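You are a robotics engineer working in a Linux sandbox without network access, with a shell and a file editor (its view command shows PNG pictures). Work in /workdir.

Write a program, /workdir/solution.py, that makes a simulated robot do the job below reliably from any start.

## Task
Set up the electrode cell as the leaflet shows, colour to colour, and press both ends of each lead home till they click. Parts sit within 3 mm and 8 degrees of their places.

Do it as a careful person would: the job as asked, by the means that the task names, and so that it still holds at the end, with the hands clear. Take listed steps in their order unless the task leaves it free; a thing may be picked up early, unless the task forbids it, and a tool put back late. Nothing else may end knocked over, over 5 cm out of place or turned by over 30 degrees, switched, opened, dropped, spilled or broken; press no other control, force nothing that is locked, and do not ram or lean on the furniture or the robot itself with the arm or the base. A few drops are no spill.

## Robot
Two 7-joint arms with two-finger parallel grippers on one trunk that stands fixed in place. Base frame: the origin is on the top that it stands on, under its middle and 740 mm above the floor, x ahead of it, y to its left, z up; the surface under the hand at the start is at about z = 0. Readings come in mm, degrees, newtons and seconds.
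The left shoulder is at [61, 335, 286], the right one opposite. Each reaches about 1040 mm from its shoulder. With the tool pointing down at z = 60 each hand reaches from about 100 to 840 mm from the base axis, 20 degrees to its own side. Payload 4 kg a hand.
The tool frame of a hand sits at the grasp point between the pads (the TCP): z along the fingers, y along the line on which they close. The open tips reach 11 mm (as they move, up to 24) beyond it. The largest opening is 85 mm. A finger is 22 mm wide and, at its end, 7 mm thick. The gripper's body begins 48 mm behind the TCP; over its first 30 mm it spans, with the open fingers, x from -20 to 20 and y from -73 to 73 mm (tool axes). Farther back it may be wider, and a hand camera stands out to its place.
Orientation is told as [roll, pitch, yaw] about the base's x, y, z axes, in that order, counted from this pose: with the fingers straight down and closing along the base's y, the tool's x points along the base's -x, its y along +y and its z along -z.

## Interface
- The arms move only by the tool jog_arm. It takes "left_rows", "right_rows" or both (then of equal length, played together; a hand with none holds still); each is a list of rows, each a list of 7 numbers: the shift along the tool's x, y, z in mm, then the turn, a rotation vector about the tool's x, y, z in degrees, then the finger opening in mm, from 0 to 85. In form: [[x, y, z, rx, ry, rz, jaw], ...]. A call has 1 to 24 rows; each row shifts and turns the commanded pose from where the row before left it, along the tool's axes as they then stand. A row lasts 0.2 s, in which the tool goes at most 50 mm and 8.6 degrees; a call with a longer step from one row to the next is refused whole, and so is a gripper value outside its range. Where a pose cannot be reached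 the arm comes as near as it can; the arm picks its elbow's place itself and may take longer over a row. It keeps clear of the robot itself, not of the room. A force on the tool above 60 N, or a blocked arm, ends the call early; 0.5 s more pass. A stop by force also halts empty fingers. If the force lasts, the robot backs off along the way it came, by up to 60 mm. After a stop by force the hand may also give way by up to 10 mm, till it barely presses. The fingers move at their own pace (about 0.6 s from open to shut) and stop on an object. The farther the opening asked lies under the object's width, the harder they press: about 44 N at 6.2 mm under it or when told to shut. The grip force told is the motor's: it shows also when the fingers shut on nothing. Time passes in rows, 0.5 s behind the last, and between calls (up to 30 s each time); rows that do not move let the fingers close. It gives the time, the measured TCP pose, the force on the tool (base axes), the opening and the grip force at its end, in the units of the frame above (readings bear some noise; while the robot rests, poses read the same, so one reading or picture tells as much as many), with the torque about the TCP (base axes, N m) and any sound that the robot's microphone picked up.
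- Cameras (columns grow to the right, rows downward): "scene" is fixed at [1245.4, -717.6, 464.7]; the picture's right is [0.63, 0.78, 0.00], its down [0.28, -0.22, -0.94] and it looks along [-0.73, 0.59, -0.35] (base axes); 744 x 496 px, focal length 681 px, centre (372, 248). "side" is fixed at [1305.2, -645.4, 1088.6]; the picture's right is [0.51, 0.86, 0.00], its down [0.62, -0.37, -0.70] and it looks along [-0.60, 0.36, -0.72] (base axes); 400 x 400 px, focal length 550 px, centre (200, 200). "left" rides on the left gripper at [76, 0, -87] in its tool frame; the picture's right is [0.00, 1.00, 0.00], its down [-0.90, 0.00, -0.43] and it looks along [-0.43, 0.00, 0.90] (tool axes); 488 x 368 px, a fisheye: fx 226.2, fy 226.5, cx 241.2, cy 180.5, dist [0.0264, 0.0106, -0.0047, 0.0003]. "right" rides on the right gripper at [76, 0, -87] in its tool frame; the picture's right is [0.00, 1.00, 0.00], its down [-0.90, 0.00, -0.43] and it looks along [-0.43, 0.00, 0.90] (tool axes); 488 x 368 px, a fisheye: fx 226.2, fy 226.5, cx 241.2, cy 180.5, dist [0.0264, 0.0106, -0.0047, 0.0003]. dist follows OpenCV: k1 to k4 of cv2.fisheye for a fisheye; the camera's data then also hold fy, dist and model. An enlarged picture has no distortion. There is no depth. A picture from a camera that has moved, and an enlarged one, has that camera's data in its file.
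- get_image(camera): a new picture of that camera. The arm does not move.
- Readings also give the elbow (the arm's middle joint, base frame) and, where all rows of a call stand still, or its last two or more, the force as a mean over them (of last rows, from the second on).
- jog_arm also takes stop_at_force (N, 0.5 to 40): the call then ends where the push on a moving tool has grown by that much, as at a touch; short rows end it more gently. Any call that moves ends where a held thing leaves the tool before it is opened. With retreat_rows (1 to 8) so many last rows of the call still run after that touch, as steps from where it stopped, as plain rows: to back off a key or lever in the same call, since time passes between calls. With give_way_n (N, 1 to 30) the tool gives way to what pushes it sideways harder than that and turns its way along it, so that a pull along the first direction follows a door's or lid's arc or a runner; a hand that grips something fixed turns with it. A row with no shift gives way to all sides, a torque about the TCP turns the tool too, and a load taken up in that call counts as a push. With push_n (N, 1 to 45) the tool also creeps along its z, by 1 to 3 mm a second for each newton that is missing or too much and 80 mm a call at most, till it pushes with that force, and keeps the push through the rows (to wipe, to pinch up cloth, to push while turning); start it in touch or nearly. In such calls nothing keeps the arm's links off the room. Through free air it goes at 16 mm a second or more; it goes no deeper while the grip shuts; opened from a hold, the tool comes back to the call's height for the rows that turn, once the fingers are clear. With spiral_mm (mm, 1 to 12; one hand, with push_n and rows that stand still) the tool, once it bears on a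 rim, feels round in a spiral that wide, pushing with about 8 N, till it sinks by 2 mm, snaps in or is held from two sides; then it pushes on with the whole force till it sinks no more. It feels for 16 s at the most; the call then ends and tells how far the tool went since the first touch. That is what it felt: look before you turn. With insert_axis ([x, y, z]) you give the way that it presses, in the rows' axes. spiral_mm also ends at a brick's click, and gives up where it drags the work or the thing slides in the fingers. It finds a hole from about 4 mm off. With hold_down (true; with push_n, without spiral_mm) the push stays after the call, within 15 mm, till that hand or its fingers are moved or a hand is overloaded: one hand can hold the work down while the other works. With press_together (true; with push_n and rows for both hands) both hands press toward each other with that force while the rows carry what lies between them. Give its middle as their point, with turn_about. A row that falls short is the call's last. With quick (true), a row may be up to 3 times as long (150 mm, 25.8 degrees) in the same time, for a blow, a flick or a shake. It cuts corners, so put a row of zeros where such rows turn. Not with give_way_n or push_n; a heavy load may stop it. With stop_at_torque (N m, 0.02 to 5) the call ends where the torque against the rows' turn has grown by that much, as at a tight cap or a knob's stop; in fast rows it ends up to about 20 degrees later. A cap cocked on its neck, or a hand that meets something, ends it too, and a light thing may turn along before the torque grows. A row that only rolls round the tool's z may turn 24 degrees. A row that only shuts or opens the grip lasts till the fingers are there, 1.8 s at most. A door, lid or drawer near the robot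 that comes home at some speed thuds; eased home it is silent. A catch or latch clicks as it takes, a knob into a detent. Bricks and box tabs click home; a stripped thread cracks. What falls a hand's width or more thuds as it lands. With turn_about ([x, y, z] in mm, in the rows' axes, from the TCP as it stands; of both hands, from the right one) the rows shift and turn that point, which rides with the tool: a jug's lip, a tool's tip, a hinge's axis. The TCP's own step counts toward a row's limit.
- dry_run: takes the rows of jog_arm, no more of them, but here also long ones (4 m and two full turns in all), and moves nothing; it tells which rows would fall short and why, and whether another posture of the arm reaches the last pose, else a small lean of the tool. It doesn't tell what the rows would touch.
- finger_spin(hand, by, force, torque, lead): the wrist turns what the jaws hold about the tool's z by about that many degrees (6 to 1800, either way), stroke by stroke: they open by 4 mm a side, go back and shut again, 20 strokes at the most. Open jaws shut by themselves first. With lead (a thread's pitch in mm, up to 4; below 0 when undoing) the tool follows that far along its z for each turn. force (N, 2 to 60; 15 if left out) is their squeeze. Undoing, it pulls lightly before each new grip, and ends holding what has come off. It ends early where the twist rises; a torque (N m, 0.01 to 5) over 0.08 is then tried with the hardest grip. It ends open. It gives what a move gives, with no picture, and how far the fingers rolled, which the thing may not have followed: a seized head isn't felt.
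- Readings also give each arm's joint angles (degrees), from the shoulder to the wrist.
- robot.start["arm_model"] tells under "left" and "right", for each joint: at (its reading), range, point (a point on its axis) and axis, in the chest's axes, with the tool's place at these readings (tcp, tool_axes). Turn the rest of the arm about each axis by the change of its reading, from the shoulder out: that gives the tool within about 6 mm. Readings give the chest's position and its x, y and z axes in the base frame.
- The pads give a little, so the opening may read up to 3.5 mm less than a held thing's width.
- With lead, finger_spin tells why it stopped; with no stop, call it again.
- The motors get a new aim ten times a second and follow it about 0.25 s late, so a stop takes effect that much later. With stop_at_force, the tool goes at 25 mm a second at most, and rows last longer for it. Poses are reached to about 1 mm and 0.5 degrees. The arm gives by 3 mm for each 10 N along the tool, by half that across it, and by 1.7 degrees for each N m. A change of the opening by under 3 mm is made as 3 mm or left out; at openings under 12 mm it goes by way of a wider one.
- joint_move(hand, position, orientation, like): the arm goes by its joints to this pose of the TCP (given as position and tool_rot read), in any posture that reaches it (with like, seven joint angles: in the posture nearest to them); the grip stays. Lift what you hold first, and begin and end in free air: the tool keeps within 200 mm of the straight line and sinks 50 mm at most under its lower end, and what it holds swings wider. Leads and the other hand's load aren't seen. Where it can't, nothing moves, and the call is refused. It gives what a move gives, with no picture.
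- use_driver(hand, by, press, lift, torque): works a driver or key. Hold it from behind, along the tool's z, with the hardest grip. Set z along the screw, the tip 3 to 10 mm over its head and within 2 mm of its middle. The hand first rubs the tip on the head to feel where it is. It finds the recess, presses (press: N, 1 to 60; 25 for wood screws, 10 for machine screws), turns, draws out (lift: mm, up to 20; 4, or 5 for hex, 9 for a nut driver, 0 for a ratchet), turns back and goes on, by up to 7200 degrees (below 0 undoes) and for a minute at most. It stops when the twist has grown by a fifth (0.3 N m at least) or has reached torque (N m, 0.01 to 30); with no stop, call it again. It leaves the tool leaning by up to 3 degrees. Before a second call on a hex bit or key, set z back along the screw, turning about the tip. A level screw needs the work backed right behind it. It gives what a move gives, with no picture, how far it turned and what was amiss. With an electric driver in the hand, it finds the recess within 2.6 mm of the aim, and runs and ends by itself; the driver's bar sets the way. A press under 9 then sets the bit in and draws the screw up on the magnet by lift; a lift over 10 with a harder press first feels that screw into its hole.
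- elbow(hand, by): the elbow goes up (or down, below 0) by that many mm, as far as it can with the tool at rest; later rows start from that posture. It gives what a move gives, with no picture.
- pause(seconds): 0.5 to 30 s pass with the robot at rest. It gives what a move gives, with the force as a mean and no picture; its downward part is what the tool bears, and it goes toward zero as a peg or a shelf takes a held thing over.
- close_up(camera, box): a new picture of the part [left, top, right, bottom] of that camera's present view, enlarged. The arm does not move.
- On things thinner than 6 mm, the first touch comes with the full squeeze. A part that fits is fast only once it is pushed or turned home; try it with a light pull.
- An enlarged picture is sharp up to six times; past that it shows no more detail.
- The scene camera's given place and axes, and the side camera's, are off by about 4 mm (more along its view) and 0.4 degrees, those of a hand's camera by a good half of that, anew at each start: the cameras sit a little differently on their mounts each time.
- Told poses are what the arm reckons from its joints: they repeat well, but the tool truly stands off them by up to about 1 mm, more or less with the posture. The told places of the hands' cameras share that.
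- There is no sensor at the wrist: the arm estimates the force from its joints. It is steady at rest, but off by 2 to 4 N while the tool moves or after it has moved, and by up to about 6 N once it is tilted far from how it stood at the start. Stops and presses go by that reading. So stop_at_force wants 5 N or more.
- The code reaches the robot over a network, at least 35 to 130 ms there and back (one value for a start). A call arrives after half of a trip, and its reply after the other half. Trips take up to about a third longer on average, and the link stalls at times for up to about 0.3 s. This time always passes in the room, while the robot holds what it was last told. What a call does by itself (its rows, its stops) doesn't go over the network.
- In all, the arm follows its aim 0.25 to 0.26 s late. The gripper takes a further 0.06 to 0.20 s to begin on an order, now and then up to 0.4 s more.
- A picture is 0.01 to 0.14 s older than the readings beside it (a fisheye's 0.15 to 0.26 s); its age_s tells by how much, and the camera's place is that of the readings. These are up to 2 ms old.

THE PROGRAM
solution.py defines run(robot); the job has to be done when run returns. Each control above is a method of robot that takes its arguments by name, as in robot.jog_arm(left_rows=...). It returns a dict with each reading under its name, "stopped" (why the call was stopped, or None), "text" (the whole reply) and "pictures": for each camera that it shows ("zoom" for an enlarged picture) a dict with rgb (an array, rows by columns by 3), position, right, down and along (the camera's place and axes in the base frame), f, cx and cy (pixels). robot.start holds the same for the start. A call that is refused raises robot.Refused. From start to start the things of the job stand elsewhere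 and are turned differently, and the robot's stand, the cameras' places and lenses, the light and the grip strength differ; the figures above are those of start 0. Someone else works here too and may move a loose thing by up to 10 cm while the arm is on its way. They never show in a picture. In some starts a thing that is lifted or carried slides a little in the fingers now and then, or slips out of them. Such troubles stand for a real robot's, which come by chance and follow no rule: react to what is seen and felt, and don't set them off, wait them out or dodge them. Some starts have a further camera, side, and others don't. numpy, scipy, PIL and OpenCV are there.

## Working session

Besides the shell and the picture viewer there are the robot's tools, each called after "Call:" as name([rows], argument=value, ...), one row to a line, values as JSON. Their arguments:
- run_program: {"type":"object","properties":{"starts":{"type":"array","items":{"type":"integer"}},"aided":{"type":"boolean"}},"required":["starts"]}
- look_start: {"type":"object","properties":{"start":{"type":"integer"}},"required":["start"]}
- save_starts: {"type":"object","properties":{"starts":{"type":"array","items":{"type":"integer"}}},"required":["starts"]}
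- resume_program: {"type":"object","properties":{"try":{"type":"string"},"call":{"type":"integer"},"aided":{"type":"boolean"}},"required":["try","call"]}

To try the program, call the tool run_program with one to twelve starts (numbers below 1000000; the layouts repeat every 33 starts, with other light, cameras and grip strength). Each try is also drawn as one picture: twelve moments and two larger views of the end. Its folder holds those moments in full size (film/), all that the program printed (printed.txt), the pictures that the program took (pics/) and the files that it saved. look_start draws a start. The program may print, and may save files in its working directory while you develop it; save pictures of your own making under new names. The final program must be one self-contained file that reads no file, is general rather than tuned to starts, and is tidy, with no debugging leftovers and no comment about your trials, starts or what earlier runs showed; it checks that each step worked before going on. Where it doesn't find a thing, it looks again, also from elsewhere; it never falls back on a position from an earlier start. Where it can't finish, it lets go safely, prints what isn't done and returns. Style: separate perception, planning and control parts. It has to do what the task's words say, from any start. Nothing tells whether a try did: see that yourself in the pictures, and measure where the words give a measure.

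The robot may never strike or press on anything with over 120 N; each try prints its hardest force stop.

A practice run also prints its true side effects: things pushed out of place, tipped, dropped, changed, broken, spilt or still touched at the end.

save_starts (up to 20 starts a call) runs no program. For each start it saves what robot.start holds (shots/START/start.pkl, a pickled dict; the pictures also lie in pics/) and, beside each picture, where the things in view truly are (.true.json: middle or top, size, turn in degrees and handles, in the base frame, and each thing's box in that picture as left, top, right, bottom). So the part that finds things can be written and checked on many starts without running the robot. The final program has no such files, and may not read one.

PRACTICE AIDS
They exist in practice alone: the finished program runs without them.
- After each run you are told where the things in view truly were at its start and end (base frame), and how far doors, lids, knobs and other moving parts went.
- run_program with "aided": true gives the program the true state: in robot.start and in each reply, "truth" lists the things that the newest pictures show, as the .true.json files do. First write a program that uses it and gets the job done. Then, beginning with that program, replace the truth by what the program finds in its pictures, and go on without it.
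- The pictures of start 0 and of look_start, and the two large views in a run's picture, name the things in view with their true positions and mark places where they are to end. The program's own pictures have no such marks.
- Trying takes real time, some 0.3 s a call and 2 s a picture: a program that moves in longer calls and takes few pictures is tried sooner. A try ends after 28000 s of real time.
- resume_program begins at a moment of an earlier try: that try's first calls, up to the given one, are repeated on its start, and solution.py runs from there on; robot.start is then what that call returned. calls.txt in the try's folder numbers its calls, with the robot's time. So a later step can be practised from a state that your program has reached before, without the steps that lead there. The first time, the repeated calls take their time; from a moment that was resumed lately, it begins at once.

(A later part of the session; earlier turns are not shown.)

View /tmp/v.png

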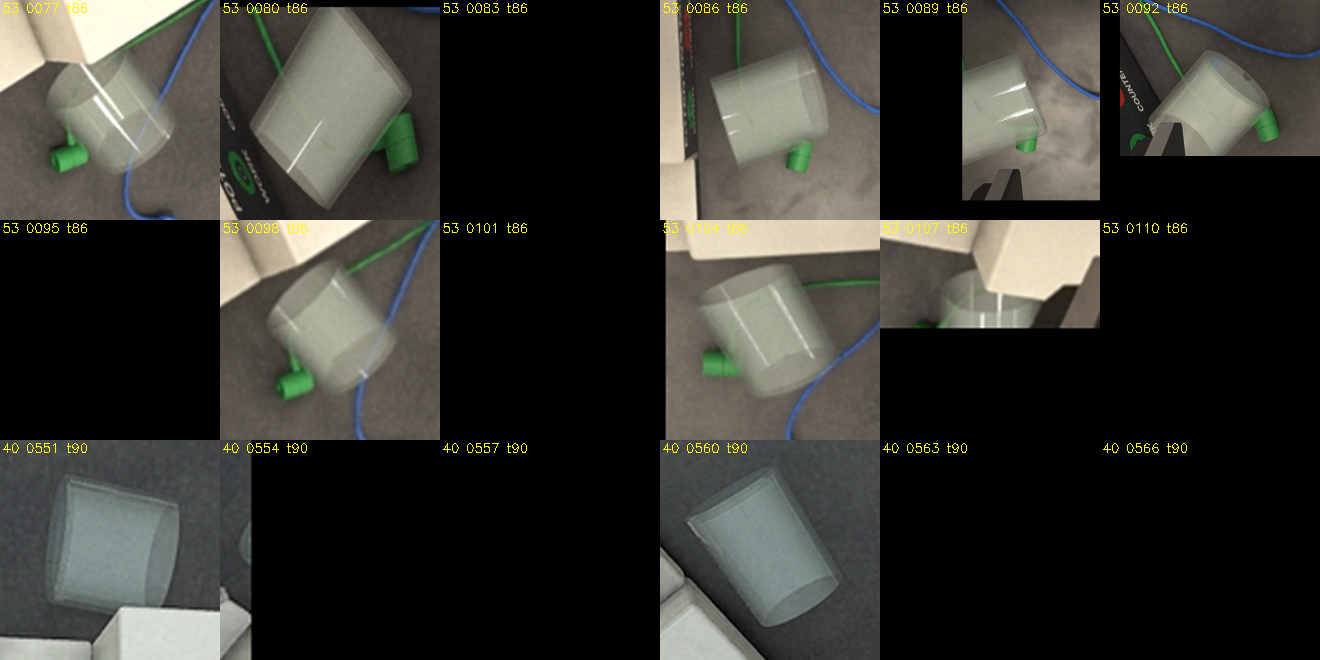

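```bash
cd /workdir; wc -l src/*.py; cat dev/mk.sh; cat dev/res.py; cat dev/x15.py; ls runs | tail -8
```

```text
   197 src/a_geometry.py
   290 src/b_view.py
   326 src/c_things.py
   238 src/d_motion.py
   427 src/e_plan.py
   202 src/f_hand.py
   318 src/g_observer.py
   311 src/h_worker.py
   192 src/i_job.py
  2501 total
#!/bin/bash
cd /workdir; cat "$@" > solution.py
# res.py RUN_START DUMPNUMBER script.py : solution.py that goes on from the state of that dump; script defines go(job)
import sys,glob,pickle,base64,numpy as np,subprocess
r,n,script=sys.argv[1:4]; run=glob.glob('/workdir/runs/*'+r.replace('_','_start'))[0]; st=int(r.split('_')[1])
d=pickle.load(open(glob.glob(f'{run}/v/v{int(n):04d}_*.pkl')[0],'rb')); d.pop('pic')
try: s=pickle.load(open(f'{run}/v/start.pk','rb'))
except FileNotFoundError:
    s=pickle.load(open(f'/workdir/shots/{st}/start.pkl','rb'))
s={k:s[k] for k in('arm_model','chest position','chest axes','pictures')}
for p in s['pictures'].values(): p['rgb']=p['rgb'].shape if hasattr(p['rgb'],'shape') else p['rgb']
blob=base64.b64encode(pickle.dumps((d,s,int(n)),4)).decode()
body=''.join(open(f).read() for f in sorted(glob.glob('/workdir/src/*.py'))+['/workdir/dev/dbg.py',script])
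open('/workdir/solution.py','w').write(body+f'''
import base64
class Fake:
    def __init__(s,robot,start): s.robot,s.start=robot,start
    def __getattr__(s,k): return getattr(s.robot,k)
def _run(robot):
    d,s,n=pickle.loads(base64.b64decode("{blob}"))
    for p in s['pictures'].values(): p['rgb']=np.zeros(p['rgb'],np.uint8)
    job=Job(Fake(robot,{{**robot.start,**robot.pause(seconds=0.5),**s}})); COUNT[0]=n+2
    job.hand.correction,job.hand.cast=d['correction'],d['cast']; S=job.scene
    S.poses.update(d['poses']); S.seated=set(d['seated'])
    for name in S.seated: S.unrack(name)
    for k,v in d.get('scene',{{}}).items(): setattr(S,k,v)
    if d.get('far') is not None: job.observer.scene_camera.correction=d['far']
    S.other_arm=job.helper.hand.solids()
    go(job)
''')
def watch(job,name,tag,n=1):
    L=job.hand.link
    for i in range(n):
        L.call('get_image',camera='scene'); t=TRUTH[name]; log('> W',tag,CLOCK[0],tr(name))
    if t['centre'][2]>0 and t['centre'][0]<760: scene_pic(L,np.array(t['centre'],float),60,tag)
def go(job):
    S=job.scene; H=job.hand; n='green connector'
    H.jaw=3
    watch(job,n,'a',5)
    H.go(shifted(H.aim,np.array([-230,-60,550.]))); 
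    watch(job,n,'b',5); H.rest(3); watch(job,n,'c',4)
    H.go(shifted(H.aim,np.array([-250,-65,0.]))); H.rest(3); watch(job,n,'d',3)
    H.go(shifted(H.aim,np.array([0,0,-220.])),15); watch(job,n,'e',3)
    H.go(shifted(H.aim,np.array([335,0,-330.]))); watch(job,n,'f',4); H.rest(3); watch(job,n,'g',3);H.rest(5); watch(job,n,'h',3)
048_start58
048_start59
048_start60
048_start61
048_start71
048_start84
049_start71
050_start71
```

```bash
cd /workdir; cat src/i_job.py
```

```text
# ======================================================================================
# The job
# ======================================================================================

class Job:
    ATTEMPTS = 8

    def __init__(self, robot):
        link = Link(robot)
        open_side = np.sign(robot.start["pictures"]["scene"]["position"][1])
        self.hand, other_hand = (Hand(link, name) for name in ("left", "right")[::int(open_side)])
        self.scene = Scene(open_side)
        self.observer = Observer(self.hand, self.scene)
        self.helper = Helper(other_hand, self.hand, self.scene)
        self.worker = Worker(self.hand, self.helper, self.scene, self.observer)

    def prepare(self):
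        """Take the other arm out of the way and get to know the table."""
        scene, observer = self.scene, self.observer
        for hand in (self.helper.hand, self.hand):
            hand.go(hand.arm.raised(hand.aim, 380))
        self.helper.park()
        self.helper.hand.cast = self.hand.link.colour_cast(self.helper.hand.name)
        tiles = observer.survey()
        scene.note("leaflet", find_leaflet(tiles, scene.open_side)[0])
        observer.sketch(["potentiostat", "holder", "lid", "glass", "magnet", *PLUGS, *CONNECTORS], tiles)
        observer.locate("potentiostat")
        observer.calibrate()
        observer.locate("potentiostat")
        observer.align_scene_camera()
        observer.locate("holder")

    def rearrange(self, name, direct, toll):
        """Move a part to a handier spot, if that saves more than the toll on the direct cost; tells whether it was moved."""
        scene, arm = self.scene, self.hand.arm
        if direct <= 5 + toll:
            return False
        poses, onward = handy_poses(arm, scene, name)
        fetch = plan_fetch(arm, scene, name, poses, onward)
        least, ideal = min(direct, fetch.cost + toll), max(onward.min(initial=20), 4) + toll
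        if sort_of(name) in TAILS and least > ideal + 4:
            hoist = plan_hoist(arm, scene, name, self.observer.inspect_cord(name))
            if hoist.cost + ideal < least:
                self.worker.hoist(name, hoist)
                return True
        if least < direct:
            self.worker.fetch(name, fetch)
        return least < direct

    def shake_out(self, name):
        """Lift a lead whole by this end and lay it out afresh."""
        scene, arm = self.scene, self.hand.arm
        self.observer.locate(name)
        plan = plan_fetch(arm, scene, name, *handy_poses(arm, scene, name))
        if plan.cost == np.inf:
            raise Trouble(f"the hand can't get at the {name}")
        self.worker.fetch(name, plan, whole=True)

    def unwedge(self):
        """A connector that lies on a fold of its cable springs away at a touch, unless its lead is held."""
        for _ in range(4):
            for name in CONNECTORS:
                with suppress(Trouble):
                    self.observer.locate(name)
            if not self.scene.wedged:
                return
            plug_name = other_end(min(self.scene.wedged))
            try:
                self.shake_out(plug_name)
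            except Trouble:
                self.worker.put_back(plug_name)

    def pick(self, name):
        """Take a part so that it can be put in; one that lies awkwardly is first moved."""
        scene, arm, plan = self.scene, self.hand.arm, Plan()
        for toll in (2, 4, 6, np.inf):
            if name not in [f"{colour} electrode" for colour in scene.racked]:
                self.observer.locate(name)
            if name == "magnet" and not is_upright(scene.poses[name]):
                self.worker.drag(*plan_topple(arm, scene))
                continue
            plan = Plan() if name in scene.doubtful and toll < np.inf else plan_install(arm, scene, name)
            if not self.rearrange(name, plan.cost, toll):
                break
            plan = Plan()
        if plan.cost == np.inf:
            raise Trouble(f"the hand can't get at the {name}")
        self.worker.take(name, plan)
        return plan

    def put_in(self, name, plan):
        """Put the held part in, at the third go if need be, each time in another way; tells whether it clicked."""
        try:
            for _ in range(2):
                with suppress(Trouble):
                    return self.worker.insert(name, plan)
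                self.worker.check_grip(name)
                plan = self.worker.replan(name)
            return self.worker.insert(name, plan)
        finally:
            if name in CONNECTORS:
                self.helper.park()

    def centre_magnet(self):
        scene = self.scene
        for _ in range(10):
            if is_upright(scene.poses["magnet"]) and gap(scene.poses["magnet"], scene.seat("magnet"))[0] < 1.9:
                return
            self.worker.drag(*plan_nudge(self.hand.arm, scene))
            if not self.observer.check("magnet"):
                break
        raise Trouble("the magnet doesn't get to the middle of the glass")

    def attempt(self, name, again):
        """One try at bringing a part to its seat. After a failed one, things may be elsewhere: even in their seats."""
        scene, observer, sort, clicked = self.scene, self.observer, sort_of(name), False
        if sort == "plug":
            observer.find_sockets()
        elif again and name == "glass":
            observer.locate("potentiostat")
        elif again and sort == "electrode" and scene.racked:
            observer.locate("holder")
        if not (again and observer.check(name)):
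            plan = self.pick(name)
            if sort == "connector" and other_end(name) not in scene.seated:
                self.worker.lay_out(name, plan)
            clicked = self.put_in(name, plan)
            if not observer.check(name):
                raise Trouble(f"the {name} isn't in its seat")
        if sort in TAILS and (not clicked or scene.is_proud(name)):
            if not (self.worker.press_home(name) and observer.check(name)):
                raise Trouble(f"the {name} doesn't click")
        if name == "magnet":
            self.centre_magnet()
        scene.seated.add(name)
        scene.misses.clear()

    def install(self, names, urgency=lambda name: 0, failures=0):
        """Bring parts to their seats, the most urgent first, trying again after each trouble."""
        failures = dict.fromkeys(names, failures)
        while failures:
            name = min(failures, key=lambda one: (failures[one] // 2, -urgency(one)))
            try:
                self.attempt(name, failures[name] > 0)
                del failures[name]
            except Trouble:
                self.worker.put_back(name)
                failures[name] += 1
                if failures[name] == self.ATTEMPTS:
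                    raise

    def plug_urgency(self, name):
        """First come plugs that lie where the other cables will hang; else these lie best if the nearest to the cell is first."""
        x, y, _ = origin(invert(self.scene.poses["potentiostat"]) @ self.scene.poses.get(name, pose()))
        return 1000 + y if x > -150 and y > -160 and name in self.scene.poses else -SOCKETS[colour_of(name)]

    def do(self):
        scene = self.scene
        self.prepare()
        for name in SEATS:
            if sort_of(name) not in TAILS:
                self.install([name])
        self.unwedge()
        self.install(CONNECTORS)
        self.observer.sketch(PLUGS, self.observer.survey())
        self.install(PLUGS, self.plug_urgency)
        for name in CONNECTORS + PLUGS:
            if not self.observer.check(name) or scene.is_proud(name):
                scene.seated.remove(name)
                self.install([name], failures=1)

    def undone(self):
        scene = self.scene
        return [name for name in SEATS if name not in scene.seated or sort_of(name) in TAILS and scene.is_proud(name)]

    def withdraw(self):
        """Take both hands well clear."""
        with suppress(Trouble):
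            self.observer.stand_over(np.array([350, 200 * self.scene.open_side, 0.0]), 520, (90, 75, 60), spare=340)


def run(robot):
    job = Job(robot)
    try:
        job.do()
    except Trouble as trouble:
        print(f"Given up, as {trouble}.")
    job.withdraw()
    if job.undone():
        print("Not done:", ", ".join(job.undone()))
```

```bash
cd /workdir; cat src/h_worker.py
```

```text
class Helper:
    """The other hand. It waits out of the way, looks from the side at a connector that is being put on,
    and holds the potentiostat while a plug is pushed in."""

    def __init__(self, hand, working_hand, scene):
        self.hand, self.working_hand, self.scene = hand, working_hand, scene

    def world(self, without=()):
        world = self.scene.obstacles(without, other_arm=False)
        world.solids += self.working_hand.solids()
        return world

    def travel(self, stations, posture):
        try:
            return self.hand.travel(self.world(), stations, posture, self.scene.cruise())
        finally:
            self.scene.other_arm = self.hand.solids()

    def park(self):
        hand, world = self.hand, self.world()
        tools = pose([300, -270 * self.scene.open_side, 500], DOWN @ turn(Z, np.arange(0, 360, 30.0)))
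        postures, cost = hand.arm.best_postures(tools[:, None], world)
        cost += squeeze(world.room(tools, hand_spheres(85)) - 20) + abs(postures - hand.joints).max(-1)
        any(self.travel([tools[i]], postures[i]) for i in cheapest(cost)[:4])

    def look(self, target, **wishes):
        """A picture of a place at the working hand's fingertips, if there is a way to see it."""
        hand = self.hand
        for distance in (270, 350):
            for tool, posture in plan_view(hand.arm, self.world(), hand.joints, target, distance, (40, 55, 30), spare=70, **wishes):
                if self.travel([tool], posture):
                    return hand.picture(target, 45)
        return None

    @contextmanager
    def holding(self, advance):
        """Bear down on the potentiostat, clear of the working hand as that goes on by the advance."""
        hand, scene = self.hand, self.scene
        try:
            hand.grip(0)
            room = self.world(["potentiostat"])
            room.solids += placed(pose(advance), self.working_hand.solids())
            places = carry(scene.poses["potentiostat"], block([30, 70, 110], [15, 40], [84]))
            for tool, posture in plan_touch(hand.arm, room, places):
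                if self.travel([backed(tool, 30), tool], posture):
                    if not hand.feel(backed(tool, -6), 2.5):
                        hand.hold_down(25)
                    break
            yield
        finally:
            hand.go(backed(hand.aim, 40), 15)
            self.park()


class Worker:
    """Takes parts and puts them where they belong."""

    def __init__(self, hand, helper, scene, observer):
        self.hand, self.helper, self.scene, self.observer = hand, helper, scene, observer
        self.held = None                # the part's pose in the tool frame
        self.source = None              # the tool pose and the posture at which it was taken
        self.width = 0.0                # and the opening then

    def travel(self, stations, posture, world=None, cruise=None):
        if not self.hand.travel(world or self.scene.obstacles(), stations, posture, self.scene.cruise() if cruise is None else cruise):
            raise Trouble("the hand finds no way")

    @contextmanager
    def gripping(self, tool, gape):
        """Come the last of the way to a pose with open fingers; should the grip go wrong, open and back out."""
        hand = self.hand
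        try:
            hand.feel(hand.line_up(tool, axis(tool, 2), (36, 20)))
            if gap(hand.pose, tool)[0] > 2.5:
                raise Trouble("something is under the fingers")
            yield
        except Trouble:
            self.scene.misses.append(tool)
            if hand.jaw < gape:
                hand.feel(tool)
                hand.grip(gape)
            hand.go(backed(tool, HOVER), 10)
            raise

    def lift(self, height):
        """Go straight up, unless what is held is caught on something."""
        top = shifted(self.hand.aim, height * Z)
        if not any(self.hand.feel(top, 5, 12) for _ in range(2)):
            raise Trouble("the load is caught")

    def take(self, name, plan):
        """Grip a part and lift it clear."""
        hand, scene, how = self.hand, self.scene, HANDLING[sort_of(name)]
        expected = scene.poses[name]
        tool = expected @ plan.grasp
        hand.grip(plan.gape)
        self.travel([backed(tool, HOVER), tool], plan.pick_posture)
        if not self.observer.refine(name):
            scene.misses.append(tool)
            raise Trouble(f"the {name} isn't where it was")
        tool = shifted(tool, (origin(scene.poses[name]) - origin(expected)) * [1, 1, 0])
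        with self.gripping(tool, plan.gape):
            hand.grip(how.hold)
            if not how.width - 3.5 < hand.opening < how.width + 1.5 + plan.gape - how.gape:
                raise Trouble(f"the fingers don't hold the {name}")
            held, self.width = centred(name, invert(hand.pose) @ scene.poses[name]), min(hand.opening, how.width)
            self.lift(how.lift + 10)
        self.held, self.source, hand.load = held, (tool, plan.pick_posture), load_spheres(name, held)
        del scene.poses[name]
        scene.unrack(name)
        self.check_grip(name)

    def holds(self, name):
        """Whether the part is in the fingers; if it has slipped out, it is taken to lie below them."""
        how = HANDLING[sort_of(name)]
        if self.held is not None and self.hand.opening < (how.width + how.hold) / 2 - 0.5:
            self.scene.lose(name, origin(self.hand.pose @ self.held))
            self.held = self.hand.load = None
        return self.held is not None

    def check_grip(self, name):
        if not self.holds(name):
            raise Trouble(f"the {name} has slipped out")
        if name != "magnet" and self.hand.opening < self.width - 2:
            raise Trouble(f"the {name} has slid to the edge of the pads")

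    def let_go(self, name, opening, then=None):
        """Open, perhaps close again above what has dropped, and back out. Then open so that nothing stays in the fingers."""
        hand = self.hand
        self.scene.poses[name] = hand.pose @ self.held
        hand.grip(opening)
        self.held = hand.load = None
        if then:
            hand.rest()
            hand.grip(then)
        hand.go(backed(hand.aim, 20), 7)
        hand.go(backed(hand.aim, 30))
        if sort_of(name) in TAILS:
            hand.grip(45)

    def put_down(self, name, tool, posture):
        """Carry the held part to a free spot, where the tool has this pose, and leave it there."""
        hand, lift = self.hand, HANDLING[sort_of(name)].lift
        self.travel([shifted(tool, (lift + 10) * Z), tool], posture, self.scene.tethered(name))
        if not self.holds(name):
            raise Trouble(f"the {name} has slipped out")
        with suppress(Trouble):                           # a part that has swung in the fingers touches early
            hand.feel(shifted(hand.line_up(tool, -Z, (lift + 4, lift)), -1.5 * Z), 2)
        hand.ease(-Z)
        self.let_go(name, hand.opening + 12)

    def put_back(self, name):
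        """Leave the part where it was taken from; if there is no way there, below the hand."""
        with suppress(Trouble):
            if self.holds(name):
                self.put_down(name, *self.source)
        if self.holds(name):
            self.hand.feel(shifted(self.hand.aim, (self.source[0][2, 3] - self.hand.aim[2, 3]) * Z), 5)
            self.let_go(name, self.hand.opening + 12)

    def fetch(self, name, plan, whole=False):
        """Move a part to a free spot; if it is the end of a lead, perhaps with the whole of that."""
        self.take(name, plan)
        if whole:
            self.lay_out(name, plan)
        self.put_down(name, plan.goal @ invert(self.held), plan.place_posture)

    def hoist(self, name, plan):
        """Lift an end of a lead by its cable, and lay it out elsewhere."""
        hand, scene = self.hand, self.scene
        hand.grip(CORD_GAPE)
        self.travel([backed(plan.tool, HOVER), plan.tool], plan.pick_posture)
        with self.gripping(plan.tool, CORD_GAPE):
            hand.grip(0)
            self.lift(50)
            if hand.opening < 0.8:
                raise Trouble("the fingers don't hold the cable")
        try:
            world, height = scene.tethered(name, plan.hang - 2 * KINDS[name].size, [name]), max(plan.hang + 60, 190)
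            hand.feel(hand.arm.raised(hand.aim, height), 5, 12)
            hand.load = np.array([[*(hand.aim[2, :3] * -depth + 20 * Z), 15] for depth in np.arange(15, plan.hang - 15, 20)])
            self.travel([hand.arm.raised(plan.touchdown, height), plan.touchdown, plan.release], plan.place_posture, world, 0)
            hand.rest(1.5)
            hand.feel(plan.touchdown, 5, 10)
            hand.feel(plan.release, 5, 10)
        finally:
            scene.lose(name, origin(hand.pose) + origin(plan.touchdown - plan.release) * 0.7)
            hand.load = None
            hand.grip(30)
            hand.go(backed(hand.aim, 50), 15)

    def lay_out(self, name, plan):
        """Lift a lead clear by the end that is held, and let its other end down in the open, slowly so that it
        doesn't swing. Otherwise that end would be dragged against the potentiostat."""
        hand, scene, other = self.hand, self.scene, other_end(name)
        for stops, posture in plan_layout(hand.arm, scene, name, self.held, plan):
            if hand.travel(scene.obstacles(), stops, posture, scene.cruise()):
                for tool in stops[1:]:
                    self.check_grip(name)
                    hand.go(tool, 14)
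                    scene.poses[other] = pose(carry(tool @ self.held, DROOP[sort_of(name)]) * [1, 1, 0]) @ KINDS[other].rests[0].attitude
                return self.check_grip(name)

    def present(self, name, plan):
        """Carry the held part to just before its seat. Gives the tool pose at which it is in there, and the way in."""
        scene, observer, how = self.scene, self.observer, HANDLING[sort_of(name)]
        for _ in range(3):
            tool, way = plan.goal @ invert(self.held), -axis(plan.goal, 2)
            self.travel([shifted(tool, -(how.entry + STANDOFF) * way), tool], plan.place_posture, scene.tethered(name))
            self.check_grip(name)
            seat, before = scene.seat(name), self.held
            self.held = observer.sight(name, before, self.helper) if sort_of(name) in TAILS else observer.in_hand(name, before)
            self.hand.load = load_spheres(name, self.held)
            if np.less(gap(before, self.held), (6, 6)).all():
                return shifted(plan.goal, origin(scene.seat(name) - seat)) @ invert(self.held), way
            plan = self.replan(name)
        raise Trouble(f"the {name} keeps moving in the fingers")

    def replan(self, name):
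        """A way into its seat for a part as it is held now."""
        plan = plan_seat(self.hand.arm, self.scene, name, invert(self.held), self.hand.joints)
        if plan.cost == np.inf:
            raise Trouble(f"the {name} has moved in the fingers")
        return plan

    def steadied(self, name, advance):
        return self.helper.holding(advance) if sort_of(name) == "plug" else nullcontext()

    def insert(self, name, plan):
        """Carry the held part to its seat, put it in and let go. Tells whether it clicked."""
        hand, how = self.hand, HANDLING[sort_of(name)]
        tool, way = self.present(name, plan)
        start, clicks = hand.aim, hand.link.clicks
        with self.steadied(name, origin(tool - start)):
            try:
                (self.mate if sort_of(name) in TAILS else self.push_in)(name, tool, way)
            except Trouble:
                self.scene.misses.append(tool)
                hand.go(start, 5)
                raise
            self.let_go(name, how.leave, 12 if name == "magnet" else None)
        return hand.link.clicks > clicks

    def push_in(self, name, tool, way):
        """Take the tool along the way to the pose at which the held part is in its seat."""
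        hand, how = self.hand, HANDLING[sort_of(name)]
        home = hand.line_up(tool, way, (how.entry + 9, how.entry + 3))
        if name == "magnet":
            hand.feel(home, 2)
        else:
            hand.feel(shifted(home, 4 * way), 2)
            if origin(tool - hand.pose) @ way > 2:
                hand.seek(way)
            hand.ease(way)
        if origin(tool - hand.pose) @ way > 2.5:
            raise Trouble(f"the {name} doesn't go in")

    def mate(self, name, tool, way):
        """Find the seat of the held end by light touches round where it is expected, and a last firm one, and push it in."""
        hand, how = self.hand, HANDLING[sort_of(name)]
        inside = 0.8 * how.entry + 0.3
        for touch, force in [*enumerate([6] * (4 if name in CONNECTORS else 8)), (0, 22)]:
            goal = shifted(tool, frame(way, X + Z) @ heading(137.5 * touch) * 1.15 * np.sqrt(touch))
            hand.go(shifted(goal, -(how.entry + 13) * way), 5)
            hand.go(shifted(hand.line_up(goal, way, (how.entry + 8, how.entry + 3)), -(how.entry + 1.5) * way))
            idle = hand.force
            hand.press(shifted(goal, -(inside - 1) * way), way, idle, force, 1.5)
            self.check_grip(name)
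            if origin(goal - hand.pose) @ way < inside:
                hand.press(shifted(goal, 4 * way), way, idle, 30)
                hand.rest()
                return hand.ease(way)
            hand.go(shifted(hand.aim, -10 * way), 5)
        raise Trouble(f"the {name} doesn't go in")

    def press_home(self, name):
        """Press on an end that is in its seat; tells whether it clicked, or is as far in as it goes."""
        hand, way, clicks = self.hand, -axis(self.scene.seat(name), 2), self.hand.link.clicks
        gape, hold = (18, 7) if sort_of(name) == "plug" else (0, 0)
        hand.grip(gape)
        for tool, posture in plan_press(hand.arm, self.scene, name):
            start = shifted(tool, -max(12, self.scene.standout(name) + 8) * way)
            if hand.travel(self.scene.obstacles(), [backed(start, HOVER), start], posture, self.scene.cruise()):
                with self.steadied(name, origin(tool - hand.pose)):
                    with self.gripping(start, gape):
                        hand.grip(hold)
                    firm = hand.press(shifted(tool, 7 * way), way, hand.force, 32)
                    hand.rest()
                    hand.go(shifted(hand.pose, -4 * way), 5)
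                    hand.grip(gape)
                    hand.go(backed(hand.aim, HOVER), 10)
                return firm or hand.link.clicks > clicks
        return False

    def drag(self, opening, start, end, posture):
        """Touch the magnet's top with a fingertip, and drag it along. One that leans is touched early."""
        hand = self.hand
        hand.grip(opening)
        self.travel([backed(start, HOVER), start], posture)
        aim, idle = hand.line_up(start, axis(start, 2), (52, 46)), hand.force
        hand.feel(backed(aim, -3), 2)
        if -3 < hand.pose[2, 3] - start[2, 3] < 14:
            hand.press(shifted(start, -3 * Z), -Z, idle, 5, 1)
            for _ in range(4):
                rest = origin(end - hand.pose) * [1, 1, 0]
                if norm(rest) > 0.5:
                    hand.go(shifted(hand.aim, rest), 2)
        hand.go(backed(hand.aim, 8), 4)
        hand.go(backed(hand.aim, HOVER), 15)
```

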